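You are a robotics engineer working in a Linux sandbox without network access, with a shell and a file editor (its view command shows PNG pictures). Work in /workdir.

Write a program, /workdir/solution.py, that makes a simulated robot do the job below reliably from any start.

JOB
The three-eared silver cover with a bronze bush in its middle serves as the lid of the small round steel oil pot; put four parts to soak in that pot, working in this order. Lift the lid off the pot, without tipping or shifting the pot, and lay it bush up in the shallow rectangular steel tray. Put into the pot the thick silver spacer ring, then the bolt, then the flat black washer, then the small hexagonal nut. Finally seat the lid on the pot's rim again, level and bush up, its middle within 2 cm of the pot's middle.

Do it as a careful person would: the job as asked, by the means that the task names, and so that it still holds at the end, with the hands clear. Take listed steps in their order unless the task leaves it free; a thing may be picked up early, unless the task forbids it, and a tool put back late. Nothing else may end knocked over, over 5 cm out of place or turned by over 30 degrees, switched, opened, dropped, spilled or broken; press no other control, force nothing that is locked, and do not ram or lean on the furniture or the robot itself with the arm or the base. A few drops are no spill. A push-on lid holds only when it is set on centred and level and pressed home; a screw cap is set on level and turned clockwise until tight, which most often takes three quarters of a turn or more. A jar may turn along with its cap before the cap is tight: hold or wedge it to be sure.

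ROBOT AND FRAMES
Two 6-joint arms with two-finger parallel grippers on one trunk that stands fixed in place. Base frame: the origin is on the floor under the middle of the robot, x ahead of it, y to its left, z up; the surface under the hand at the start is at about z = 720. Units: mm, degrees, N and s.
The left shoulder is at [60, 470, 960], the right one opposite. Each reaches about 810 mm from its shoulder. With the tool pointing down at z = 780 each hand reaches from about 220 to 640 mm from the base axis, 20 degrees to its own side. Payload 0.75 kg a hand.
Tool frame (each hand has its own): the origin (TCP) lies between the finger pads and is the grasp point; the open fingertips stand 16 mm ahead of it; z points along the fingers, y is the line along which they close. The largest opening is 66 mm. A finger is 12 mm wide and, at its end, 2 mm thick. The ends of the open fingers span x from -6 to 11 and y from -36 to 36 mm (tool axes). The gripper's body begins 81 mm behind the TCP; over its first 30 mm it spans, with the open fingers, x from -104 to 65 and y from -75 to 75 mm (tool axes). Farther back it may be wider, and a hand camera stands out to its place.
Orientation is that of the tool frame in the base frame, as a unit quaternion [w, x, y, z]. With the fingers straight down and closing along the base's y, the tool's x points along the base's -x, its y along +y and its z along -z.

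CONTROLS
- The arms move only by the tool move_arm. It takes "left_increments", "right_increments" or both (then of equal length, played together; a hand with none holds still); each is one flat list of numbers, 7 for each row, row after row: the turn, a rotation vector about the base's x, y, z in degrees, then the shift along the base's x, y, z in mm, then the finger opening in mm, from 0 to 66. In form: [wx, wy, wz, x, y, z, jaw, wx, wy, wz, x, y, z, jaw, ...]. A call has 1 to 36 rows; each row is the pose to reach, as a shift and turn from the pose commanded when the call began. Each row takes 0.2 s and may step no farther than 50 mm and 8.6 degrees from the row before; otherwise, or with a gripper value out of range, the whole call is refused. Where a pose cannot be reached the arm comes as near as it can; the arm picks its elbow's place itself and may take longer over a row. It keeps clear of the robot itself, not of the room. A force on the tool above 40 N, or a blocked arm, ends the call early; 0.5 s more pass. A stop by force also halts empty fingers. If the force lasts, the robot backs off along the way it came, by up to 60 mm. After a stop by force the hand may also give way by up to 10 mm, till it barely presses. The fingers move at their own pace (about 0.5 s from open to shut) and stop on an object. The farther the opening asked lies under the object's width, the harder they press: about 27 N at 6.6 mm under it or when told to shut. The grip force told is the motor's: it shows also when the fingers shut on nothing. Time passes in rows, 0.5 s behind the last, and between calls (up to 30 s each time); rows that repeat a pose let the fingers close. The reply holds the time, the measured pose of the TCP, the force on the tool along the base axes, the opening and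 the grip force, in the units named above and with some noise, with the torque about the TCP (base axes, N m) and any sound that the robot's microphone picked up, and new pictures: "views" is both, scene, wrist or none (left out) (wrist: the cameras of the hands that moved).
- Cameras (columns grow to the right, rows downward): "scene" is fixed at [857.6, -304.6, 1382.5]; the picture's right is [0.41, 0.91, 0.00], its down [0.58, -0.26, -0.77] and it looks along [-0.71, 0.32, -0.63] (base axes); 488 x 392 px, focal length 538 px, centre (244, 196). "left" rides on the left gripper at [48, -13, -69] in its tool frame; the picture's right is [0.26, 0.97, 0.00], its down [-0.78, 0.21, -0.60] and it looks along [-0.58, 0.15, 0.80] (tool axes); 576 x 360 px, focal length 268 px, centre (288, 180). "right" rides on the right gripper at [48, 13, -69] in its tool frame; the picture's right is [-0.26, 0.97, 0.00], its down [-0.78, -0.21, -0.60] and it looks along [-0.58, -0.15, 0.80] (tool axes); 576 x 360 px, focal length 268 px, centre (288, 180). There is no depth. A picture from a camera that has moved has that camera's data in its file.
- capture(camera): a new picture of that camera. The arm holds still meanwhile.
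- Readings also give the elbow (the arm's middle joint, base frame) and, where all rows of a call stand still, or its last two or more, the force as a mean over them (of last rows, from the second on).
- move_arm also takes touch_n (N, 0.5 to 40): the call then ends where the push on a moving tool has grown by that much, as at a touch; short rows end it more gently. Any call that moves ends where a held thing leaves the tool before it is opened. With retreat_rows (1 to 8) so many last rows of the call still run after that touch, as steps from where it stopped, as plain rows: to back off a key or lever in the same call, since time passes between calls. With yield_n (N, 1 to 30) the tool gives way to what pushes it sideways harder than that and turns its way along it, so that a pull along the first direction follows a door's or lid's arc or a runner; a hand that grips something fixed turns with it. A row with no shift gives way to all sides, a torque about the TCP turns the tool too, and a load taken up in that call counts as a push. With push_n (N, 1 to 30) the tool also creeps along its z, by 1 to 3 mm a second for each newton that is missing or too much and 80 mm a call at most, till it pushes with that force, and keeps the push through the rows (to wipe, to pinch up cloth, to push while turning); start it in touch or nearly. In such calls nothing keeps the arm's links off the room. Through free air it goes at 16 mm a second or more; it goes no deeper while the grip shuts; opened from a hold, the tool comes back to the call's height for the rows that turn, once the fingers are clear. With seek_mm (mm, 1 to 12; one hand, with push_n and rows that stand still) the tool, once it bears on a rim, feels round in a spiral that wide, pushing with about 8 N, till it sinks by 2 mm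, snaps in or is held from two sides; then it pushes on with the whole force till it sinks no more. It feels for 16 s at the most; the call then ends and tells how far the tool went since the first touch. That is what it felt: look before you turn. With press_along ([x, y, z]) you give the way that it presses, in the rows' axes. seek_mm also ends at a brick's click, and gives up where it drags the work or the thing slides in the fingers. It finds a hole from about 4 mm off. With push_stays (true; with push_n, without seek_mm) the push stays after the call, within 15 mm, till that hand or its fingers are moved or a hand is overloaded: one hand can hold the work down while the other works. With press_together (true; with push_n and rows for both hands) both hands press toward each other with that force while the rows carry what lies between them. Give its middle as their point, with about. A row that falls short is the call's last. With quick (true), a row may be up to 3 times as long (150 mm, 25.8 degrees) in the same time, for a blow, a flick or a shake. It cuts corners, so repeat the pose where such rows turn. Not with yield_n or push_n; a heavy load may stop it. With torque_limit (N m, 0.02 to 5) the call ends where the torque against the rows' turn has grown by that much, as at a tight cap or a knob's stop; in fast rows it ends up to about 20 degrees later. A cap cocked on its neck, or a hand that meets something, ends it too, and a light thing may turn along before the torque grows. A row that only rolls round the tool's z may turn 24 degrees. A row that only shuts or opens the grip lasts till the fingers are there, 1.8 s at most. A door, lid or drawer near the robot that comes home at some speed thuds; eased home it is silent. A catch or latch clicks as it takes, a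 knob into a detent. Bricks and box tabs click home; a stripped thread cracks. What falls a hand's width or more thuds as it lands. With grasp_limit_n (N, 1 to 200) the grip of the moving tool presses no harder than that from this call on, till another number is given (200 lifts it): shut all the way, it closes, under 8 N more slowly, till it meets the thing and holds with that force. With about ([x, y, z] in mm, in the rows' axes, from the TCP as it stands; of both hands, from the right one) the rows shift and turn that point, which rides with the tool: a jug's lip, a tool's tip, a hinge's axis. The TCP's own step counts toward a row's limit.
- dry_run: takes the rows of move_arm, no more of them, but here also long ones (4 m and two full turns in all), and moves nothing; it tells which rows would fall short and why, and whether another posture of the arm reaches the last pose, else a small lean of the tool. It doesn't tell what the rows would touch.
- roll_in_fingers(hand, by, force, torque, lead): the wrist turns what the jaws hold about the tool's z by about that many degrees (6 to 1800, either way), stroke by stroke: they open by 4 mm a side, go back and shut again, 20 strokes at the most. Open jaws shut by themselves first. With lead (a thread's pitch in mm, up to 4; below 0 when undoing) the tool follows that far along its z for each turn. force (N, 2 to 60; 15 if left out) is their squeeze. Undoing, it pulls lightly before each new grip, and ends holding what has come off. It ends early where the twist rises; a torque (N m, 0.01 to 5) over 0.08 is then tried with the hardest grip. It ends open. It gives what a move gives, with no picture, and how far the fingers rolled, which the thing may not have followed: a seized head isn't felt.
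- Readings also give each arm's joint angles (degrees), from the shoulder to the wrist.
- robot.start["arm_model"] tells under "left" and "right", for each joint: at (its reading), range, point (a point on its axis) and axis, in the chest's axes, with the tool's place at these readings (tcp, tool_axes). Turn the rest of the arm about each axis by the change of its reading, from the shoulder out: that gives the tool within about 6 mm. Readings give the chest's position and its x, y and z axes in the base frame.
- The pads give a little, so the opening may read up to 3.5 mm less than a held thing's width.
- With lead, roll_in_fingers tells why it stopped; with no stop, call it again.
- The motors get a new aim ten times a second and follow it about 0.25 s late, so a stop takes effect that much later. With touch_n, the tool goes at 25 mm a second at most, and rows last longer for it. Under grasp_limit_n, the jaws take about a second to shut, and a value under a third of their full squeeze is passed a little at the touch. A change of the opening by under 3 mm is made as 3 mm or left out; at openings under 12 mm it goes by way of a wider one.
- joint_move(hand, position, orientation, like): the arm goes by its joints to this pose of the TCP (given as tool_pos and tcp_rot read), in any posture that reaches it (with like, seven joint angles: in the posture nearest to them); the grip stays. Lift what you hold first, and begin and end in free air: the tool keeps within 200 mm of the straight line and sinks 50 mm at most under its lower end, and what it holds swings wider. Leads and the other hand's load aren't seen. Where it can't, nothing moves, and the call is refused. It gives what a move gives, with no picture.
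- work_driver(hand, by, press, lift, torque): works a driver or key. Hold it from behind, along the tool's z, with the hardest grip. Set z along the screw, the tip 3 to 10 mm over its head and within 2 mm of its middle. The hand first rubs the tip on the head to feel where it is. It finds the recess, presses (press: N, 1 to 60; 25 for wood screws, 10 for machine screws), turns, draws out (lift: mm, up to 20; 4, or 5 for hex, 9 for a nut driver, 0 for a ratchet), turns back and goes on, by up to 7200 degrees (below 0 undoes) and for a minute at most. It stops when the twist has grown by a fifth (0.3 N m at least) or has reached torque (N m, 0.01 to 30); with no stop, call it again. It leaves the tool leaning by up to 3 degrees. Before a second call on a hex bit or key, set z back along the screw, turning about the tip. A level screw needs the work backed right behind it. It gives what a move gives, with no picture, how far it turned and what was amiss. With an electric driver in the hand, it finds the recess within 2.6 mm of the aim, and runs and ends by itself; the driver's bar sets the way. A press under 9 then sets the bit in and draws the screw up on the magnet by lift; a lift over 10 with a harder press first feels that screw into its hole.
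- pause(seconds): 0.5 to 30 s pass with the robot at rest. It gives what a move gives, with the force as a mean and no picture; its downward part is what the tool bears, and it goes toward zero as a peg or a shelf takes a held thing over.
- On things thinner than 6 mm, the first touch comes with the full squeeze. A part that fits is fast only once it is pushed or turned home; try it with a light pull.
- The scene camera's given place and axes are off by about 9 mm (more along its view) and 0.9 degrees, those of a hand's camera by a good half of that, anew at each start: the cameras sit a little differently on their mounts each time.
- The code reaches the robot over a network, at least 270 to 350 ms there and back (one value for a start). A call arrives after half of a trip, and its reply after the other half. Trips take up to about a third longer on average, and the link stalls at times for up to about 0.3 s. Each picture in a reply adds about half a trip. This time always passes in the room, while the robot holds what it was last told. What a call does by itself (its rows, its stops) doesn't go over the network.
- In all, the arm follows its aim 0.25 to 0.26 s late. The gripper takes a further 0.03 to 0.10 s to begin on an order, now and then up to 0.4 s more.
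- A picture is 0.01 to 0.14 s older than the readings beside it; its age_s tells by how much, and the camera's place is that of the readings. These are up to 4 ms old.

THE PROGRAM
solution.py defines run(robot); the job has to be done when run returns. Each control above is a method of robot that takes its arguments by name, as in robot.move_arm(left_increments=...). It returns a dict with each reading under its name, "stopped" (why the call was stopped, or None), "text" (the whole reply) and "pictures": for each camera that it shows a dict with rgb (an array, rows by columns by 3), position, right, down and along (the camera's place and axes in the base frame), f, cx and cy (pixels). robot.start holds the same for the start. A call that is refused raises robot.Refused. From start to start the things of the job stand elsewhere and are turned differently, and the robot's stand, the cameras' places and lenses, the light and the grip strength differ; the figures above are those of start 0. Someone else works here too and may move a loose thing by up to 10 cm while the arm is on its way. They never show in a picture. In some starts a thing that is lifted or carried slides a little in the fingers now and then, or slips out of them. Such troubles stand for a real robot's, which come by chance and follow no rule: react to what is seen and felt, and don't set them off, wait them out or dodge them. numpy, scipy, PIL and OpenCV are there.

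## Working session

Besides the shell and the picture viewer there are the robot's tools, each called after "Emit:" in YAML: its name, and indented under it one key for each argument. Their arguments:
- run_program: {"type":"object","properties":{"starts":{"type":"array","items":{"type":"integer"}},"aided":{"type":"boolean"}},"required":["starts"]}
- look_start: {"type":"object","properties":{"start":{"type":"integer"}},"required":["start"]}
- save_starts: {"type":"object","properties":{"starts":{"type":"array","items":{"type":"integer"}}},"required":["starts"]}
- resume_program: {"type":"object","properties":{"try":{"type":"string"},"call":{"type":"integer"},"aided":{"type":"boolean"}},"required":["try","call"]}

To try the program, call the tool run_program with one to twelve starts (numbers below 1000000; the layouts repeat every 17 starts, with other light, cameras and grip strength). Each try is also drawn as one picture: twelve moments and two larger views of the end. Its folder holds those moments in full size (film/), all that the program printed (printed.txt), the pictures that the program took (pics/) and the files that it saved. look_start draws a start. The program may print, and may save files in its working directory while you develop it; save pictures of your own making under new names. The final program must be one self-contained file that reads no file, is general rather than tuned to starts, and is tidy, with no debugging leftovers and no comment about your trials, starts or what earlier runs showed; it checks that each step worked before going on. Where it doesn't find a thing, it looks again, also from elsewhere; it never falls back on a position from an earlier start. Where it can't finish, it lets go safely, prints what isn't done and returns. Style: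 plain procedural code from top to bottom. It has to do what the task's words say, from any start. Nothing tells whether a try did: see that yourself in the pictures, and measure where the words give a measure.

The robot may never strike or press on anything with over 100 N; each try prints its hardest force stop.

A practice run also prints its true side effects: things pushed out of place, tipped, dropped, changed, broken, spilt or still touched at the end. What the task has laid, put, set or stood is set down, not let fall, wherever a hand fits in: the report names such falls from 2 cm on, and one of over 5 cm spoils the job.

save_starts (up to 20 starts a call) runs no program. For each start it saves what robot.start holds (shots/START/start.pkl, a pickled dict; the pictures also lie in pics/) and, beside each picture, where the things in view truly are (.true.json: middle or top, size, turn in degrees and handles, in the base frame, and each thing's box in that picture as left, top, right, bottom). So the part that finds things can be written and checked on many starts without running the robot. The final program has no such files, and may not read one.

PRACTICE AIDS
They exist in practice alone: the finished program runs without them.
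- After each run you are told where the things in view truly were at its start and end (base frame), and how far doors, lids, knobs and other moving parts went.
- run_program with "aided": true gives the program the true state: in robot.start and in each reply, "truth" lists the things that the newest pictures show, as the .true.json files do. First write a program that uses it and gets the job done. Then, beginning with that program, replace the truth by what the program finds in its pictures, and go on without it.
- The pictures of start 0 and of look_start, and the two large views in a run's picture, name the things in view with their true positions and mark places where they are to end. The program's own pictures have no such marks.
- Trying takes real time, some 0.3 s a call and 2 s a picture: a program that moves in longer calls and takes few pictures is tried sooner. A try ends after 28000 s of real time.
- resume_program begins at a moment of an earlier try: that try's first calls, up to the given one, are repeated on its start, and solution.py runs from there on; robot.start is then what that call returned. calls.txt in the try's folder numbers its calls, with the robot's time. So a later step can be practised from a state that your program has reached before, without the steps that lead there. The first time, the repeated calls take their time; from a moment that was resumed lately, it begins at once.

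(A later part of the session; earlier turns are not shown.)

```bash
cd /workdir && cat dev/p5_job.py
```

```text
# ------------------------------------------------------------------- the job

PARTS = ("spacer", "bolt", "washer", "nut")
TRIES = 7
# the right hand's poses for looking over the bench; the left hand's mirror them
SURVEY = [(300, -290, 950, -20, -15, 0), (290, -290, 970, 80, -20, 0), (360, -190, 980, 50, -20, 0),
          (280, -130, 970, 80, -25, 0), (440, -110, 930, 150, 0, 0), (330, -40, 950, 50, -3, 0),
          (330, -50, 880, 20, 20, 20), (340, -150, 860, 10, 0, -20), (430, -130, 930, -70, 0, 0),
          (320, -130, 980, 20, -25, 0)]
MIDDLE = np.array([440.0, 0.0])     # of the bench within reach
PARKED = (320, -330, 980, 0, 0, 0)
MIRROR = {"left": np.array([1.0, -1, 1, -1, 1, -1]), "right": np.ones(6)}


def other(hand):
    return HANDS[hand == "left"]


def travel(hand, pose):
    """Take an empty hand to a pose, above everything on the bench, with the other hand out of the way."""
    park(other(hand))
    start, end = state.aim[hand].copy(), np.array(pose, float)
    start[2], end[2] = np.maximum([start[2], end[2]], state.bench + HEADROOM)
    move(hand, *(within_reach(hand, point, 572) for point in (start, end, np.array(pose, float))))


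def park(hand):
    goal, start = PARKED * MIRROR[hand], state.aim[hand].copy()
    if not np.allclose(start[:3], goal[:3]):
        start[2] = max(start[2], state.bench + HEADROOM)
        move(hand, within_reach(hand, start, 572), goal)


def survey():
    """Look over the whole bench with both hands."""
    views = []
    for hand in reversed(HANDS):
        travel(hand, SURVEY[0] * MIRROR[hand])
        for pose in SURVEY:
            move(hand, pose * MIRROR[hand])
            views.append(look(hand))
    return views


def look_round(place, count=3):
    """Pictures of a place from several sides, by the nearer hand."""
    hand, views = HANDS[int(place[1] < 0)], []
    state.jaw[hand] = OPEN
    for pose in viewpoints(hand, place, count):
        travel(hand, pose)
        views.append(look(hand))
    return views


def watch(hand, place):
    """A picture of a place from the side, by the hand that is out of the way."""
    pose = PARKED * MIRROR[hand]
    out = (place - pose[:3])[:2]
    apart = min(np.hypot(*out), 260)
    pose[:3] = *(place[:2] - apart * out / np.hypot(*out)), state.bench + 230
    pose[3] = np.degrees(np.arctan2(out[1], out[0]))
    pose[4] = np.degrees(np.arctan2(apart, pose[2] - place[2])) - 25
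    state.jaw[hand] = OPEN
    move(hand, pose)
    view = look(hand)
    park(hand)
    return view


def still_there(name, view):
    """Whether a picture from the side shows the pot's rim, or the tray's rim or foot, where it is expected."""
    known = state.things[name]
    if name == "pot":
        seen = find(name, [view], known.place, 30, state.bench, sure=0.5)
        return seen is not None and np.linalg.norm(seen.place - known.place) < 7
    return any(best_match(name, [view], known.place, 4, base, [known.yaw]).score > 0.17
               for base in (state.bench, state.bench - KINDS[name].height))


def clear_of(*names):
    """A test for points (x + iy) that lie outside these things."""
    return lambda points: np.min([from_outline(state.things[name], points) for name in names], 0) > 0


def spot(name, views, near, within):
    """A thing as the views show it within a square round a place, wherever it can stand; or None."""
    if name == "lid":
        found = [find(name, views, near, within, state.bench + base) for base in np.linspace(FLOOR, POT_HEIGHT, 4)]
        lid = max(filter(None, found), key=lambda thing: thing.score, default=None)
        return lid and at_best_height(lid, views, 12)
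    if name in PARTS:
        return (find(name, views, near, within, state.bench, clear_of("tray", "pot", "lid"))
                or find(name, views, near, within, state.bench + FLOOR, clear_of("pot", "lid")))
    return find(name, views, near, within, state.bench)


def seek(name, near):
    """Look for a thing again: round a place, then all over the bench. True if it is found."""
    thing = spot(name, look_round(near), near, 130) or spot(name, survey(), MIDDLE, 450)
    if thing:
        note(thing)
    return bool(thing)


def search(name, near):
    if not seek(name, near):
        raise RuntimeError(f"the {name} is nowhere to be seen")


def on_pot(lid):
    return lid.place[2] > state.bench + POT_HEIGHT - 15


def note(thing):
    """Keep where a thing is. Until the pot is opened, its lid also tells where the pot is."""
    state.things[thing.name] = thing
    if thing.name == "lid" and not state.opened and on_pot(thing):
        state.things["pot"] = SimpleNamespace(name="pot", place=np.r_[thing.place[:2], state.bench], yaw=0.0)


def take_stock():
    """Calibrate arms and cameras on the bench itself, then find the job's things and the clutter."""
    views = survey()
    calibrate(views)
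    calibrate(views)
    for name in ("lid", "tray", *PARTS):
        thing = spot(name, views, MIDDLE, 450)
        if not thing:
            views = survey()
            thing = spot(name, views, MIDDLE, 450)
        if not thing:
            raise RuntimeError(f"the {name} is nowhere to be seen")
        if name == "lid":
            state.bench = thing.place[2] - POT_HEIGHT
        note(thing)
    state.clutter = map_clutter(views)


def holds(hand, name):
    return -5.5 < width(hand) - GRIPS[name].width < 3.5


def shift_of(seen, known):
    """How far off a close picture shows a thing. Of the bolt, one picture tells the sides well but not the ends."""
    shift, along = seen.place - known.place, heading(known.yaw)
    return shift - (shift @ along) * along if known.name == "bolt" else shift


def close_in(hand, name, pose):
    """Bring the open fingers over a thing, looking twice. Returns the corrected pose of the grip, or None."""
    model, known = GRIPS[name], state.things[name]
    state.jaw[hand] = OPEN
    travel(hand, backed(pose, 85))
    move(hand, backed(pose, 55), step=10)
    seen = find(name, [look(hand)], known.place, 30, known.place[2], sure=0.75)
    if not seen:
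        return None
    turned = (seen.yaw - known.yaw + model.period / 2) % model.period - model.period / 2 if model.period else 0
    if name == "nut" and abs(turned) > 12:      # from close by, its facets can pass for its sides
        turned = 0
    if np.linalg.norm(seen.place - known.place) > 10 or abs(turned) > 12:
        return None
    state.jaw[hand] = model.opening
    move(hand, backed(pose + np.r_[shift_of(seen, known), turned, 0, 0], 22), step=10)
    seen = best_match("near nut" if name == "nut" else name, [look(hand)], seen.place, 2, seen.place[2], [seen.yaw])
    if seen.score < 0.55 * KINDS[seen.name].enough:
        return None
    shift = shift_of(seen, known)
    note(SimpleNamespace(name=name, place=known.place + shift, yaw=known.yaw + turned))
    return pose + np.r_[shift, turned, 0, 0]


def note_obstacle(hand):
    """Count the places of the fingertips as clutter, since something has stopped them there."""
    tip, axes = true_pose(hand)
    ends = [tip + axes @ [x, side * width(hand) / 2, -3] for x in (-4, -1, 1, 4) for side in (-1, 1)]
    state.clutter = np.vstack([state.clutter, ends])


def take(hand, name, pose):
    """Grip a thing and lift it a little. True if the hand holds it."""
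    corner = 4.5 * abs(np.sin(np.radians(pose[4]))) + GRIPS[name].width / 2 * abs(np.sin(np.radians(pose[5])))
    pose = close_in(hand, name, pose + corner * UP)
    if pose is None:
        return False
    if lower(hand, pose) > 5:
        note_obstacle(hand)
        return False
    if GRIPS[name].height < 3:
        feel_down(hand, pose - 10 * UP, 3)
    set_jaw(hand, 0)
    gripped = pose_now(hand)
    foot = state.things[name].place - gripped[:3]
    state.held = SimpleNamespace(hand=hand, name=name, pose=gripped, hang=-foot[2], ahead=foot @ heading(gripped[3]))
    if holds(hand, name):
        rise(hand, 15)
    return holds(hand, name)


def pick_up(name, goal):
    """Take a thing so that it can go to goal. Returns the hand and its pose at the goal."""
    for _ in range(TRIES):
        for hand, take_pose, put_pose in plans(state.things[name], goal, HANDS)[:40]:
            park(other(hand))
            if allowed(hand, take_pose) and allowed(hand, put_pose):
                break
        else:
            raise RuntimeError(f"the {name} is out of reach")
        if take(hand, name, take_pose):
            return hand, put_pose
        let_go(hand, GRIPS[name].opening)
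        search(name, state.things[name].place)
    raise RuntimeError(f"the {name} can't be gripped")


def let_go(hand, opening):
    set_jaw(hand, opening)
    state.held = None
    rise(hand, 50)


def carry(hand, name, pose, extra=0):
    """Bring the held thing over a pose, clear of all that stands under its way. True if it is still held."""
    start, end = state.aim[hand].copy(), pose.copy()
    under = cdist(state.clutter[:, :2], np.linspace(start[:2], end[:2], 30)).min(1) < GRIPS[name].radius + 20
    highest = np.max(state.clutter[under, 2], initial=state.bench + POT_HEIGHT)
    start[2] = end[2] = highest + GRIPS[name].clear + extra + state.held.hang
    if holds(hand, name):
        move(hand, start, end, step=22)
    return holds(hand, name)


def set_down(hand, name, pose):
    """Lower the held thing until it rests. True if it does so at about the height of the pose."""
    touched = lower(hand, pose + 7 * UP) > 6 or feel_down(hand, pose - 13 * UP)
    return touched and holds(hand, name) and true_pose(hand)[0][2] - pose[2] < 16


def put_back():
    """Lay the held thing down where it was taken. Returns where it is now, also if it has slipped out."""
    hand, name, pose = state.held.hand, state.held.name, state.held.pose
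    if holds(hand, name):
        rise(hand, 15)
    if carry(hand, name, pose):
        set_down(hand, name, pose)
    place = np.r_[true_pose(hand)[0][:2], state.bench]
    let_go(hand, GRIPS[name].opening)
    return place


def lower_lid(hand, pose, onto, goal):
    """Make sure that the tray or pot is still there, and lower the held lid onto it. True if it rests."""
    if not still_there(onto, watch(other(hand), goal)):
        return False
    tip = true_pose(hand)[0]
    lid = find("lid", [look(hand)], tip, 14, tip[2] - state.held.hang, sure=0.6)
    offset = lid.place - tip if lid else [0, 0, -state.held.hang]
    return set_down(hand, "lid", np.r_[goal - offset, pose[3:]])


def lay_lid(onto, height, slack):
    """Lay the lid on the middle of the tray or of the pot, level and within slack of that middle."""
    for _ in range(TRIES):
        goal = state.things[onto].place + [0, 0, height]
        hand, pose = pick_up("lid", goal)
        state.opened = True
        if carry(hand, "lid", pose, 20 if onto == "pot" else 0) and lower_lid(hand, pose, onto, goal):
            let_go(hand, OPEN)
            search("lid", goal)
        else:
            search("lid", put_back())
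            if onto == "tray" or not on_pot(state.things["lid"]):
                search(onto, goal)
        miss = state.things["lid"].place - state.things[onto].place - [0, 0, height]
        if np.hypot(*miss[:2]) < slack and abs(miss[2]) < 4:
            return
    raise RuntimeError(f"the lid doesn't come to rest on the {onto}")


def look_into_pot():
    """Find the open pot and return two pictures of its inside, from the same places as long as it isn't moved."""
    for _ in range(3):
        place = state.things["pot"].place
        if np.linalg.norm(place - state.pot_seen_at) > 12:
            state.pot_seen_at = place
        views = look_round(state.pot_seen_at + [0, 0, 20], 2)
        pot = find("pot", views, place, 12, state.bench)
        if pot:
            note(pot)
            xs, ys = pot.place[:2, None] + np.arange(-POT_INSIDE, POT_INSIDE + 1)
            return [from_above(view, view.shade, xs, ys, state.bench + 20)[0][..., 0] for view in views]
        search("pot", place)
    raise RuntimeError("the pot can't be looked into")


def gained(before, after):
    """Whether something new shows between two sets of pictures of the pot's inside."""
    ticks, near, area = np.arange(-POT_INSIDE, POT_INSIDE + 1), np.ones((3, 3)), 0
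    inside = np.hypot(ticks[:, None], ticks) < POT_INSIDE - 4
    for old, new in zip(before, after):
        new = new - np.median((new - old)[inside])
        area += np.count_nonzero(inside & (np.maximum(new - cv2.dilate(old, near), cv2.erode(old, near) - new) > 0.15))
    return area > 40


def lower_into_pot(hand, name, pose):
    """From above the pot, lower the held part as far into it as it goes. True if it is well below the rim."""
    pot, hang, rim = state.things["pot"].place, state.held.hang, state.bench + POT_HEIGHT
    seen = find("pot", [look(hand)], pot, 25, state.bench, sure=0.5)
    if not seen or np.linalg.norm(seen.place - pot) > 8:
        return False
    note(seen)
    pose = seat_in_pot(state.held, pose)
    if lower(hand, np.r_[pose[:2], rim + hang + 3, pose[3:]]) < 5:
        feel_down(hand, pose)
    return holds(hand, name) and true_pose(hand)[0][2] - hang < rim - (12 if name == "bolt" else 6)


def soak(name):
    """Put a part into the pot."""
    before = look_into_pot()
    for _ in range(TRIES):
        hand, pose = pick_up(name, state.things["pot"].place + [0, 0, 20])
        lowered = carry(hand, name, pose) and lower_into_pot(hand, name, pose)
        if lowered:
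            let_go(hand, GRIPS[name].width + 4)
        place = state.things["pot"].place if lowered else put_back()
        after = look_into_pot()
        shows = gained(before, after)
        if (lowered and shows) or not seek(name, place):
            if not (lowered or shows):
                raise RuntimeError(f"the {name} is nowhere to be seen")
            del state.things[name]
            return
        before = after
    raise RuntimeError(f"the {name} doesn't go into the pot")


def withdraw(robot):
    """Lay down whatever is still held and take both hands clear."""
    try:
        if state.held:
            put_back()
        for hand in HANDS:
            park(hand)
    except (RuntimeError, robot.Refused) as trouble:
        print(f"The hands are not clear: {trouble}.")


def run(robot):
    begin(robot)
    state.bench, state.things, state.opened, state.held, state.pot_seen_at = BENCH, {}, False, None, np.zeros(3)
    left_to_do = ["lay the lid in the tray", *(f"put the {name} into the pot" for name in PARTS), "seat the lid"]
    try:
        take_stock()
        lay_lid("tray", FLOOR, 20)
        left_to_do.pop(0)
        for name in PARTS:
            soak(name)
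            left_to_do.pop(0)
        lay_lid("pot", POT_HEIGHT, 10)
        print("The four parts are in the pot and the lid is back on it.")
    except (RuntimeError, robot.Refused) as trouble:
        print(f"Stopped: {trouble}. Not done: {'; '.join(left_to_do)}.")
    withdraw(robot)
```

```bash
cd /workdir && cat dev/p2_cal.py dev/p3_see.py; cat dev/hook.py; cat dev/audit.py; ls dev runs | head -100
```

```text
# ------------------------------------------------------------------- cameras

# a finger's corners when the jaws are shut, tool frame
FINGER = np.array([[8, 0, 15.5], [-1, 0, 15.5], [8, 1.5, 15.5], [-1, 1.5, 15.5], [19.5, 25, -30], [-21, 25, -30],
                   [29, 29, -46], [30, 29, -55], [-30, 29, -55], [30, 3, -55], [-30, 3, -55], [29, 3, -46]])


def shades(rgb):
    """Log brightness and goldness of a picture, with the camera's colour cast taken out."""
    light = np.log(cv2.GaussianBlur(rgb.astype(np.float32), (0, 0), 0.6) + 20)
    light -= np.median(light[:120], (0, 1))
    red, green, blue = light.transpose(2, 0, 1)
    return np.dstack([light.mean(2), np.clip(2.5 * (np.minimum(red, green + 0.1) - blue), 0, 1)])


def place_camera(view):
    """Give a view its camera's calibrated place and axes."""
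    errors = state.errors[view.hand]
    rot, shift = correction_at(view.hand, view.angles)
    view.place = rot @ (view.read_place + view.read_axes @ errors[8:11]) + shift
    view.axes = rot @ view.read_axes @ turn(errors[11:14])
    tcp, axes = view.read_tool
    view.tcp, view.tool = rot @ tcp + shift, rot @ axes
    view.open = np.ones(view.rgb.shape[:2], np.uint8)
    for side in (-1, 1):
        corners = (FINGER + [0, view.width / 2, 0]) * [1, side, 1]
        hide(view, view.tcp + corners @ view.tool.T, 16 if state.calibrated else 36)


def hide(view, corners, margin):
    """Mark the part of a picture that a convex body with these corners covers."""
    outline = cv2.convexHull(pixels(view, corners).clip(-9000, 9000).astype(np.int32))
    cv2.fillConvexPoly(view.open, outline, 0)
    cv2.polylines(view.open, [outline], True, 0, margin)


def pixels(view, points):
    local = (points - view.place) @ view.axes
    return local[..., :2] / np.maximum(local[..., 2:], 2.0) * view.f + view.centre


def from_above(view, image, xs, ys, z):
    """An image of a view resampled on a level plane (rows along x), and where that is really seen."""
    grid = np.stack(np.meshgrid(xs, ys, [z], indexing="ij"), -1)[:, :, 0]
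    where = pixels(view, grid).astype(np.float32)
    seen = cv2.remap(view.open, where, None, cv2.INTER_NEAREST)
    return cv2.remap(image, where, None, cv2.INTER_CUBIC, borderMode=cv2.BORDER_REPLICATE), seen


def landmarks(view):
    """Distinct spots of a picture: rays in the camera's axes, rough places, and descriptors."""
    xs, ys, z = np.arange(190.0, 760), np.arange(-520.0, 520), BENCH + 20
    grey = cv2.cvtColor(view.rgb, cv2.COLOR_RGB2GRAY)
    grey = cv2.convertScaleAbs(grey, alpha=130 / np.median(grey[view.open > 0]))
    top, seen = from_above(view, grey, xs, ys, z)
    sift = cv2.SIFT_create(1500, contrastThreshold=0.015, enable_precise_upscale=True)
    spots = sift.detect(top, cv2.erode(seen, np.ones((11, 11), np.uint8)))
    spots = list({spot.pt: spot for spot in spots if spot.size < 20}.values())
    if not spots:
        return np.zeros((0, 3)), np.zeros((0, 3)), np.zeros((0, 128), np.float32)
    for spot in spots:
        spot.angle = 0
    spots, descriptors = sift.compute(top, spots)
    places = np.array([[xs[0] + spot.pt[1], ys[0] + spot.pt[0], z] for spot in spots])
    rays = (places - view.place) @ view.axes
    rays /= np.linalg.norm(rays, axis=1, keepdims=True)
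    descriptors /= np.linalg.norm(descriptors, axis=1, keepdims=True)
    return rays, places, descriptors


def pair_landmarks(views):
    """The same spot in two pictures: the views' numbers and the two rays, for each such pair."""
    marks = [landmarks(view) for view in views]
    pairs = []
    for i, (rays, places, descriptors) in enumerate(marks):
        for j, (other_rays, other_places, other_descriptors) in enumerate(marks[:i]):
            if min(len(rays), len(other_rays)) < 2:
                continue
            unlike = np.sqrt(np.maximum(2 - 2 * descriptors @ other_descriptors.T, 0))
            unlike[cdist(places, other_places) > 90] = 2
            best, (first, second) = unlike.argmin(1), np.partition(unlike, 1, axis=1)[:, :2].T
            good = (first < 0.7 * np.minimum(second, 0.75)) & (unlike.argmin(0)[best] == np.arange(len(best)))
            pairs += [(i, j, *rays[k], *other_rays[best[k]]) for k in np.flatnonzero(good)]
    return np.array(pairs).reshape(-1, 8)


def calibrate(views):
    """Fit joint offsets, sag and camera mounts so that rays to the same spot meet."""
    pairs = pair_landmarks(views)
    first, second = pairs[:, :2].T.astype(int)
    groups = []
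    for hand in HANDS:
        own = [i for i, view in enumerate(views) if view.hand == hand]
        tip, _, points, axes = forward(hand, [views[i].angles for i in own])
        groups.append((own, points, axes, gravity_torque(points, axes, tip),
                       np.array([views[i].read_place for i in own]), np.array([views[i].read_axes for i in own])))
    spread = np.tile([2.5, 1.0, 1.5, 4, 2, 2.5, 0.05, 0.1, 4, 4, 8, 0.5, 0.5, 0.5], 2)

    def misses(errors):
        places, frames = np.zeros((len(views), 3)), np.zeros((len(views), 3, 3))
        for own_errors, (own, points, axes, torque, read_places, read_axes) in zip(errors.reshape(2, -1), groups):
            rot, shift = correction(own_errors, points, axes, torque)
            places[own] = np.einsum("nij,nj->ni", rot, read_places + read_axes @ own_errors[8:11]) + shift
            frames[own] = rot @ read_axes @ turn(own_errors[11:14])
        ray = np.einsum("nij,nj->ni", frames[first], pairs[:, 2:5])
        other = np.einsum("nij,nj->ni", frames[second], pairs[:, 5:8])
        base = places[second] - places[first]
        normal, other_normal = np.cross(base, ray), np.cross(base, other)
        return views[0].f * (normal * other).sum(1) / np.sqrt((normal ** 2 + other_normal ** 2).sum(1))

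    errors = np.concatenate([state.errors[hand] for hand in HANDS])
    for scale in np.geomspace(3 if state.calibrated else 20, 0.5, 16):
        miss = misses(errors)
        weight = 0.6 * (scale / (scale ** 2 + miss ** 2) if state.calibrated else 1 / np.hypot(scale, miss))
        jac = np.stack([(misses(errors + 1e-4 * step) - miss) / 1e-4 for step in np.eye(len(errors))], 1)
        errors = errors - np.linalg.lstsq(np.vstack([jac * weight[:, None], np.diag(1 / spread)]),
                                          np.r_[miss * weight, errors / spread], rcond=None)[0]
    state.errors = dict(zip(HANDS, errors.reshape(2, -1)))
    state.calibrated = True
    for view in state.views:
        place_camera(view)
    return misses(errors)


# ------------------------------------------------------------ finding things
#
# Pictures are laid over each other on a level plane. Edges that truly lie at that height
# add up and are compared with a thing's outlines. An outline is a signed distance function
# of points in the plane, written as complex numbers x + iy.

def disc(radius):
    return lambda p: abs(p) - radius


def hexagon(across):
    return lambda p: np.max([(p * np.exp(1j * np.pi * k / 3)).real for k in range(6)], 0) - across / 2


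def box(length, width, middle=0.0):
    return lambda p: np.maximum(abs((p - middle).real) - length / 2, abs((p - middle).imag) - width / 2)


def bolt_shape(p):
    return np.minimum(box(60, 12)(p), box(10, 21, -26)(p))


def kind(outline, top, height, reach, enough, marks, turns=(0,), grain=1.0):
    """A thing's outline and top; the height, reach and least score of its marks; the turns and grain to try."""
    return SimpleNamespace(outline=outline, top=top, height=height, reach=reach, enough=enough, marks=marks,
                           turns=np.array(turns, float), grain=grain)


# "dark" and "bright" tell how the inside differs, "edge" is either, "plain" has no edges, "busy" has many inside
KINDS = {
    "lid": kind(disc(50), 31, 31, 18, 0.45, [("dark", disc(10.5)), ("edge", disc(14)), ("gold", disc(12.2))]),
    "pot": kind(disc(40), 50, 50, 44, 0.4, [("edge", disc(37)), ("edge", disc(40))]),
    "tray": kind(box(170, 210), 25, 25, 145, 0.43,
                 [("edge", box(168, 4, 103j)), ("edge", box(168, 4, -103j)),
                  ("edge", box(4, 208, 83)), ("edge", box(4, 208, -83))], range(0, 180, 3), 2.0),
    "spacer": kind(disc(21), 16, 16, 25, 0.57, [("dark", disc(9)), ("edge", disc(21)), ("plain", disc(15))]),
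    "bolt": kind(bolt_shape, 17, 8, 44, 0.41,
                 [("busy", bolt_shape), ("bright", box(52, 5, 3)), ("dark", lambda p: bolt_shape(p) - 3)],
                 range(0, 360, 6)),
    "washer": kind(disc(12.5), 3, 2.5, 20, 0.55, [("bright", disc(9.3)), ("dark", disc(12.5)), ("plain", disc(4))]),
    "nut": kind(disc(9.5), 8, 7, 22, 0.56, [("dark", disc(4.2)), ("bright", hexagon(15)), ("plain", disc(17))],
                range(0, 60, 10)),
    # from close by, the nut mirrors the dark gripper
    "near nut": kind(disc(9.5), 8, 7, 22, 0.85, [("dark", disc(4.2)), ("edge", disc(8.5)), ("plain", disc(17))]),
}


def edges(view, xs, ys, z):
    """A view on a level plane: its edges (pointing to the brighter side, at most 1 long), goldness, what is seen."""
    top, seen = from_above(view, view.shade, xs, ys, z)
    grey = np.ascontiguousarray(top[..., 0])
    slope = (cv2.Scharr(grey, -1, 0, 1) + 1j * cv2.Scharr(grey, -1, 1, 0)) / 32
    return seen * slope / np.hypot(abs(slope), 0.03), top[..., 1], seen


def layer(views, xs, ys, z):
    """What the views agree on at height z: signed edges, unsigned edges, edge strength, goldness."""
    total, weights = np.zeros((4, len(xs), len(ys)), np.complex64), np.zeros((len(xs), len(ys)), np.float32)
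    for view in views:
        signed, gold, seen = edges(view, xs, ys, z)
        above = view.place[2] - z
        square = (xs[:, None] - view.place[0]) ** 2 + (ys - view.place[1]) ** 2 + above ** 2
        weight = (seen * (250 * max(above, 0) / square) ** 2).astype(np.float32)
        total += weight * np.array([signed, signed ** 2, abs(signed) ** 2, gold])
        weights += weight
    return total / (weights + 0.02)


def stencil(mark, outline, points):
    """The layer channel that shows a mark, and the weights that measure it."""
    distance = outline(points)
    band = np.exp(-(distance / abs(points[0, 1] - points[0, 0])) ** 2)
    normal = np.gradient(distance, axis=0) + 1j * np.gradient(distance, axis=1)
    normal /= abs(normal) + 1e-9
    if mark == "busy":
        inside, outside = (distance < 0) & (distance > -5), (distance > 0) & (distance < 5)
        return 2, (1.5 * (inside / inside.sum() - outside / outside.sum())).astype(np.complex64)
    channel, pattern = {"dark": (0, normal), "bright": (0, -normal), "edge": (1, normal ** 2),
                        "plain": (2, 1), "gold": (3, 1)}[mark]
    return channel, (band * pattern / band.sum()).astype(np.complex64)


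def likeness(name, views, xs, ys, base, turns):
    """For each place of a grid: how much it looks like the thing standing at height base, and its best turn."""
    model = KINDS[name]
    count = int(model.reach / model.grain)
    ticks = np.arange(-count, count + 1) * model.grain
    wide = [axis[0] + np.arange(-count, len(axis) + count) * model.grain for axis in (xs, ys)]
    size = [next_fast_len(len(axis)) for axis in wide]
    spectra = fft2(layer(views, *wide, base + model.height), size)
    best, best_turn = np.zeros((len(xs), len(ys))), np.zeros((len(xs), len(ys)))
    for yaw in turns:
        points = (ticks[:, None] + 1j * ticks) * np.exp(-1j * np.radians(yaw))
        score = 1.0
        for mark, outline in model.marks:
            channel, weights = stencil(mark, outline, points)
            answer = ifft2(spectra[channel] * fft2(weights, size).conj()).real[:len(xs), :len(ys)]
            score = score * np.clip(1 - answer if mark == "plain" else answer, 0, 1)
        best_turn[score > best] = yaw
        best = np.maximum(best, score)
    return best ** (1 / len(model.marks)), best_turn


def summit(values, ticks):
    """Where evenly spaced values peak, between the ticks."""
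    i = int(np.argmax(values))
    if not 0 < i < len(values) - 1:
        return ticks[i]
    before, top, after = values[i - 1:i + 2]
    return ticks[i] + (ticks[1] - ticks[0]) * (after - before) / (4 * top - 2 * before - 2 * after + 1e-12)


def best_match(name, views, near, within, base, turns, allowed=None):
    ticks = np.arange(-within, within + 0.1, KINDS[name].grain)
    xs, ys = near[0] + ticks, near[1] + ticks
    xs = xs[xs > 170]
    score, yaws = likeness(name, views, xs, ys, base, turns)
    if allowed:
        score = score * allowed(xs[:, None] + 1j * ys)
    i, j = np.unravel_index(score.argmax(), score.shape)
    place = np.array([summit(score[:, j], xs), summit(score[i], ys), base])
    return SimpleNamespace(name=name, place=place, yaw=yaws[i, j], score=score[i, j])


def at_best_height(thing, views, span):
    """The thing with the height at which the views agree best."""
    bases = thing.place[2] + np.arange(-span, span + 0.1, 1.5)
    scores = [best_match(thing.name, views, thing.place, 3 + span // 2, base, [thing.yaw]).score for base in bases]
    return best_match(thing.name, views, thing.place, 3 + span // 2, summit(scores, bases), [thing.yaw])


def find(name, views, near, within, base, allowed=None, sure=1.0):
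    """The thing, standing at height base within a square round a place, or None."""
    turns = KINDS[name].turns
    thing = best_match(name, views, near, within, base, turns, allowed)
    if len(turns) > 1:
        thing = best_match(name, views, thing.place, 4, base, thing.yaw + turns[1] * np.linspace(-1, 1, 9))
    return thing if thing.score > sure * KINDS[name].enough else None


# ---- development only
import pickle, traceback, functools
np.set_printoptions(precision=1, suppress=True, linewidth=200)
_out = open('trace.txt', 'w')
_T = {}
_N = {'lid':'bearing end cover','pot':'assembly oil pot','tray':'steel drip tray','spacer':'steel spacer','bolt':'bolt','washer':'black steel washer','nut':'nut'}
_calls = [0]
def _log(*a): print('%3d %5.1f' % (_calls[0], state.reply['time_s']), *a, file=_out, flush=True)
def _fmt(x):
    if isinstance(x, SimpleNamespace) and hasattr(x, 'score'): return '%s%s y%.0f s%.2f' % (x.name, x.place, x.yaw, x.score)
    if isinstance(x, SimpleNamespace): return 'view'
    if isinstance(x, list): return '[%d]' % len(x)
    if isinstance(x, float): return '%.1f' % x
    if callable(x): return ''
    return str(x)
def _trace(name, after=False):
    if name not in globals(): return
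    f = globals()[name]
    def g(*a, **k):
        r = f(*a, **k)
        extra = ''
        if after:
            h = a[0]; extra = 'miss %s w %.1f F %s' % ((pose_now(h) - state.aim[h])[:3], state.reply[h + '_gripper_width'], np.round(state.reply[h + '_force']))
        _log(name, *map(_fmt, a), '->', _fmt(r), extra)
        return r
    globals()[name] = g
for _n in ('lower', 'feel_down', 'rise', 'set_jaw', 'carry'): _trace(_n, True)
for _n in ('find', 'at_best_height', 'close_in', 'take', 'seat_in_pot', 'allowed', 'seek', 'soak', 'lay_lid', 'lower_lid', 'still_there', 'set_down', 'put_back', 'lower_into_pot', 'gained'): _trace(_n)
_look = look
def look(hand):
    v = _look(hand); v.tag = traceback.extract_stack()[-2].name; v.truth = dict(_T); v.call = _calls[0]
    if v.tag != 'survey': _log('look', hand, v.tag, 'view', len(state.views) - 1)
    return v
_run = run
def run(robot):
    def note(r):
        for t in r.get('truth', []):
            if 'centre' in t:
                o = _T.get(t['name'])
                if o and t['name'] in _N.values() and (np.abs(np.subtract(o['centre'], t['centre'])).max() > 1.5 or abs(o['tilt'] - t['tilt']) > 1.5):
                    d = min(np.linalg.norm(np.subtract(r.get(h + '_tool_pos', state.reply[h + '_tool_pos']), o['centre'])) for h in HANDS)
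                    held = min(np.linalg.norm(np.subtract(r.get(h + '_tool_pos', state.reply[h + '_tool_pos']), t['centre'])) for h in HANDS) < 45
                    _log('   truth' if held else '   MOVED', t['name'], t['centre'], 'yaw', t['yaw'], 'tilt', t['tilt'], '' if held else 'from %s, hand %.0f away' % (o['centre'], d))
                _T[t['name']] = t
    class R:
        start = robot.start
        Refused = robot.Refused
        def __getattr__(s, n):
            def g(**k):
                r = getattr(robot, n)(**k); _calls[0] += 1; note(r)
                if r.get('stopped') or 'as far as the arm' in r['text']: _log('STOP', r.get('stopped') or [l for l in r['text'].split('\n') if 'as far as' in l])
                for line in r['text'].split('\n'):
                    if 'sound' in line or 'heard' in line: _log('SOUND', line)
                if n == 'dry_run' and 'would fall short' in r['text']: _log('DRY', r['text'][:300])
                return r
            return g
    note(robot.start)
    try:
        _run(R())
    except Exception:
        print(traceback.format_exc()[-900:])
    finally:
        for v in state.views: v.shade = v.open = None
        pickle.dump(dict(start=robot.start, views=state.views, truth=_T, errors=state.errors, bench=state.bench,
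                         things=getattr(state, 'things', None), clutter=getattr(state, 'clutter', None)), open('log.pkl', 'wb'))
import sys,re,glob,pickle,numpy as np
N={'lid':'bearing end cover','pot':'assembly oil pot','tray':'steel drip tray','spacer':'steel spacer','bolt':'bolt','washer':'black steel washer','nut':'nut'}
for d in sorted(glob.glob('/workdir/runs/%s_start*'%sys.argv[1]),key=lambda s:int(s.split('start')[1])):
    D=pickle.load(open(d+'/log.pkl','rb')); T=D['truth']; L=open(d+'/trace.txt').read().split('\n')
    pot=np.array(T[N['pot']]['centre']); lid=np.array(T[N['lid']]['centre'])
    s='%-5s lid off %.0f dz %.0f tilt %d |'%(d.split('start')[1],np.hypot(*(lid-pot)[:2]),lid[2]-pot[2]-35,T[N['lid']]['tilt'])
    for n in ('spacer','bolt','washer','nut'):
        c=np.array(T[N[n]]['centre']); zs=[];rel=None
        for l in L:
            m=re.search(r'(truth|MOVED) %s \[[-\d.]+, [-\d.]+, ([\d.]+)\]'%N[n],l)
            if m: zs.append(float(m[2]))
            if 'lower_into_pot' in l and ' %s '%n in l and 'True' in l: rel=zs[-1]
        s+=' %s r%.0f z%.0f fall %s |'%(n[0],np.hypot(*(c-pot)[:2]),c[2],'%.0f'%(rel-c[2]) if rel else '-')
    print(s,'slips',sum('left the tool' in l for l in L),'t',L[-2][4:10])
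    for l in L:
        if re.search(r'STOP|SOUND|close_in.*None|(take|still_there|set_down|seek|lower_into_pot) .*-> False',l): print('     ',l[:135])
        m=re.search(r'MOVED (.*?) \[(.*?)\].*from \[(.*?)\], hand (\d+)',l)
        if m:
            a,b=eval(m[2]),eval(m[3])
            if np.hypot(a[0]-pot[0],a[1]-pot[1])>37 or m[1] in (N['lid'],N['pot']): print('     ',l[:135])
dev:
audit.py
ba.py
ba2.py
ba3.py
base0.py
boltcases.pkl
brief.sh
build.sh
drop.py
e1.py
e2.py
e3.py
e4.py
exp_fric.py
exp_track.py
fg.py
hook.py
lag.py
lib.py
old_p1_v1.txt
p1_arm.py
p2_cal.py
p3_see.py
p4_plan.py
p5_job.py
pick.py
plat.py
show.py
stale.py
sv.py
t10.py
t11.py
t12.py
t13.py
t14.py
t2.py
t20.py
t21.py
t22.py
t23.py
t24.py
t25.py
t26.py
t3.py
t30.py
t31.py
t32.py
t33.py
t34.py
t35.py
t36.py
t4.py
t5.py
t6.py
t7.py
t8.py
t9.py
t_cal.py

runs:
002_start0
003_start0
004_start0
005_start1
005_start2
005_start3
005_start4
005_start5
005_start6
005_start7
005_start8
006_start10
006_start11
006_start12
006_start13
006_start14
006_start15
006_start16
006_start9
007_start0
008_start0
008_start3
008_start9
009_start0
009_start9
010_start0
011_start5
012_start0
012_start1
012_start2
012_start3
013_start17
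013_start21
013_start28
013_start30
014_start17
015_start19
015_start22
015_start23
```

```bash
cd /workdir && cat dev/lib.py; grep -n "STOP" -B4 -A3 runs/020_start67/trace.txt | cut -c1-200 | head -60; cat dev/t36.py; cat dev/t35.py
```

```text
import os
os.environ['OMP_NUM_THREADS']=os.environ['OPENBLAS_NUM_THREADS']='1'
import glob,pickle,sys,time,os
import numpy as np
np.set_printoptions(precision=2,suppress=True,linewidth=170)
exec(''.join(open(f).read() for f in sorted(glob.glob('/workdir/dev/p[0-9]_*.py'))))
def load(path,cal=False):
    D=pickle.load(open(path,'rb'))
    begin(SimpleNamespace(start=D['start'])); state.views=D['views']
    if cal:
        state.errors=D['errors'] if 'errors' in D else pickle.load(open(path+'.cal','rb')); state.calibrated=True
    for v in state.views: v.shade=shades(v.rgb); place_camera(v)
    return D
def logs(pat='runs/00[4-6]_start*/log.pkl'):
    return sorted(glob.glob('/workdir/'+pat),key=lambda s:int(s.split('start')[1].split('/')[0]))
def ringpos(v,P,rad,kind):
    s=.25; a=np.arange(-32,32,s)
    t,seen=from_above(v,v.rgb,P[0]+a,P[1]+a,P[2]); t=t.astype(np.float32)
    if seen[60:-60,60:-60].min()==0: return None
    f=-t.mean(2) if kind=='dark' else (t[...,0]+t[...,1])/2-t[...,2]
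    b=np.arange(-18,18.01,s); rr=np.hypot(*np.meshgrid(b,b))
    T=((rr>rad[0])&(rr<rad[1])).astype(np.float32)
    m=cv2.matchTemplate(f,T,cv2.TM_CCOEFF_NORMED); i,j=np.unravel_index(m.argmax(),m.shape)
    return P+[a[i]+18,a[j]+18,0] if m.max()>.6 else None
def tri(views,P,rad,kind):
    A=np.zeros((3,3));b=np.zeros(3);c=0
    for v in views:
        W=ringpos(v,P,rad,kind)
        if W is None: continue
        d=W-v.place;d/=np.linalg.norm(d)
        if d[2]>-.75: continue
        M=np.eye(3)-np.outer(d,d);A+=M;b+=M@v.place;c+=1
    return np.linalg.solve(A,b)-P if c>2 else None
def offset(D):
    V=[v for v in state.views if v.tag=='survey'][:20]; T=getattr(V[-1],'truth',D['truth'])
    o=[tri(V,np.r_[T['black steel washer']['centre'][:2],722.5],(9.3,12.5),'dark'),tri(V,np.r_[T['bronze bush']['centre'][:2],801.],(10,14),'gold')]
    return np.mean([a for a in o if a is not None],0)
def fusedrgb(V,xs,ys,z):
    S=0;W=1e-9
    for v in V:
        t,seen=from_above(v,v.rgb,xs,ys,z)
        d2=(xs[:,None]-v.place[0])**2+(ys[None]-v.place[1])**2+(v.place[2]-z)**2
        w=(seen*((v.place[2]-z)/d2*250)**2)[...,None]
        S=S+t/np.median(v.rgb[v.open>0],0)*w;W=W+w
    return (S/W*130).clip(0,255).astype(np.uint8)

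NAMES={'lid':'bearing end cover','pot':'assembly oil pot','tray':'steel drip tray','spacer':'steel spacer','bolt':'bolt','washer':'black steel washer','nut':'nut'}
def pmap(job,items):
    from multiprocessing import Pool
    cv2.setNumThreads(1)
    with Pool(2) as p:
        for s in p.imap(job,items): print(s,flush=True)
def plots(grid,w=300,h=240,out='/workdir/m.png'):
    # grid: rows of (title, [(xs,ys,bgr),...])
    rows=[]
    for row in grid:
        ims=[]
        for title,sets in row:
            im=np.full((h,w,3),255,np.uint8)
            X=np.concatenate([np.ravel(s[0]) for s in sets]);Y=np.concatenate([np.ravel(s[1]) for s in sets])
            x0,x1,y0,y1=X.min(),X.max()+1e-9,Y.min(),Y.max()+1e-9
            P=lambda x,y:(int(10+(x-x0)/(x1-x0)*(w-20)),int(h-10-(y-y0)/(y1-y0)*(h-34)))
            cv2.line(im,P(x0,0),P(x1,0),(200,200,200));cv2.line(im,P(0,y0),P(0,y1),(200,200,200))
            for xs,ys,c in sets:
                for x,y in zip(xs,ys): cv2.circle(im,P(x,y),2,c,-1)
            cv2.putText(im,'%s x%.1f..%.1f y%.2f..%.2f'%(title,x0,x1,y0,y1),(3,14),0,.42,(0,0,0),1)
            cv2.rectangle(im,(0,0),(w-1,h-1),(0,0,0));ims.append(im)
        rows.append(np.hstack(ims))
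    cv2.imwrite(out,np.vstack(rows))
def joint_lag(hand,q,read,cmd):
    tip,rot,_,_=forward(hand,q)
    rt=read[0]+read[1]@TIP; ct=cmd[0]+cmd[1]@TIP
    a,ok=inverse(hand,[tip,tip+ct-rt],[rot,cmd[1]@read[1].T@rot])
    return a[1]-a[0], np.linalg.norm(tip-rt)
19- 55 143.6    truth bearing end cover [544.0, -19.0, 786.0] yaw -135.0 tilt 0 
20- 55 145.5 rise left 15 -> None miss [-1.9  1.6 -9.2] w 53.2 F [ -3.   3. -11.]
21- 55 145.5 take left lid [550.  -18.3 780.  -50.   33.    0. ] -> True 
22- 56 145.5    truth bearing end cover [546.0, -15.0, 817.0] yaw -136.0 tilt 0 
23: 56 145.5 STOP stopped in row 8 (left hand): the force on the tool passed its limit at 40 N (the readings are from after the stop); the commanded pose is now the measured one
24- 57 147.7    truth bearing end cover [545.0, -14.0, 827.0] yaw -136.0 tilt 1 
25- 58 149.8    truth bearing end cover [546.0, -6.0, 823.0] yaw -136.0 tilt 1 
26: 58 149.8 STOP stopped in row 6 (left hand): the force on the tool passed its limit at 40 N (the readings are from after the stop); the commanded pose is now the measured one
27- 59 151.8    truth bearing end cover [545.0, -5.0, 832.0] yaw -136.0 tilt 2 
28- 60 153.9    truth bearing end cover [545.0, 1.0, 828.0] yaw -137.0 tilt 2 
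29: 60 153.9 STOP stopped in row 7 (left hand): the force on the tool passed its limit at 40 N (the readings are from after the stop); the commanded pose is now the measured one
30- 61 156.1    truth bearing end cover [543.0, 2.0, 835.0] yaw -137.0 tilt 3 
31- 62 158.1    truth bearing end cover [542.0, 2.0, 847.0] yaw -137.0 tilt 4 
32- 62 160.0 rise left 15 -> None miss [-0.9 -0.3 -2.8] w 53.2 F [  1.  -1. -10.]
exec(open('/workdir/dev/lib.py').read())
import re,collections
V=lambda s:np.array(s.split(),float)
B=collections.defaultdict(list)
for p in logs('runs/0[12][035789]_start*/log.pkl'):
    if not os.path.exists(p.replace('log.pkl','trace.txt')) or '/010_' in p: continue
    D=pickle.load(open(p,'rb')); begin(SimpleNamespace(start=D['start'])); s=p.split('start')[1].split('/')[0]
    R=[]
    for l in open(p.replace('log.pkl','trace.txt')):
        m=re.search(r' lower (\w+) \[(.*?)\] -> ([-\d.]+) .*F \[(.*?)\]',l)
        if m and float(m[3])<2.5:
            e=postures(m[1],V(m[2])[None])[0][2]; F=np.linalg.norm(V(m[4])); B[int(e//5*5)].append(F); R.append((e,F))
    if R and min(R)[0]<52:
        R=np.array(R); print(s,int(s)%17,'min elbow %.0f'%R[:,0].min(),'max F %.0f'%R[:,1].max(),'max F*sin %.0f'%(R[:,1]*np.sin(np.radians(R[:,0]))).max())
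for k in sorted(B): print(k,len(B[k]),'F90 %.0f max %.0f'%(np.percentile(B[k],90),max(B[k])))
D=pickle.load(open('/workdir/runs/020_start67/log.pkl','rb')); begin(SimpleNamespace(start=D['start']))
for t in (33,36,39,42,45,48):
    print(t,[postures('left',np.array([[550,-18.5,z,-50,t,0.]]))[0][[2,4]].round().tolist() for z in (782,815,850)])
# collect bolt cases: (survey views, close views, true place in my frame)
exec(open('/workdir/dev/lib.py').read())
import re
V=lambda s:np.array(s.split(),float)
cases=[]
for p in logs('runs/01[35789]_start*/log.pkl'):
    D=pickle.load(open(p,'rb')); s=p.split('start')[1].split('/')[0]
    L=open(p.replace('log.pkl','trace.txt')).read().split('\n'); est={}
    for l in L:
        m=re.search(r'find (\w+) \[20\].*-> \w+\[(.*?)\] y([-\d]+)',l)
        if m and m[1] not in est: est[m[1]]=(V(m[2]),float(m[3]))
    T=D['views'][19].truth
    ns=[n for n in ('lid','spacer','washer','nut') if NAMES[n] in T]
    a=np.array([complex(*T[NAMES[n]]['centre'][:2]) for n in ns]); b=np.array([complex(*est[n][0][:2]) for n in ns])
    k=((b-b.mean())*(a-a.mean()).conj()).sum()/(abs(a-a.mean())**2).sum()
    f=lambda c:(lambda z:np.array([z.real,z.imag,D['bench']]))(b.mean()+k*(complex(*c[:2])-a.mean()))
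    close=[]
    for i,l in enumerate(L):
        if re.search(r'find bolt \[1\].*-> bolt',l):
            n=[re.search(r'close_in view (\d+)',x) for x in L[i-2:i+3]]; n=[int(x[1]) for x in n if x]
            if len(n)==2: close.append((n,f(D['views'][n[1]].truth['bolt']['centre']),D['views'][n[1]].truth['bolt']['yaw']+np.degrees(np.angle(k))))
    if not close: continue
    cases.append(dict(p=p,s=s,true=f(T['bolt']['centre']),yaw=T['bolt']['yaw']+np.degrees(np.angle(k)),est=est['bolt'],close=close))
    c=cases[-1]; d=c['est'][0]-c['true']
    print(s,int(s)%17,'survey along %.1f across %.1f dyaw %.0f'%(d@heading(c['yaw']),d@heading(c['yaw']+90),wrap(c['est'][1]-c['yaw'])))
pickle.dump(cases,open('/workdir/dev/boltcases.pkl','wb'))
```

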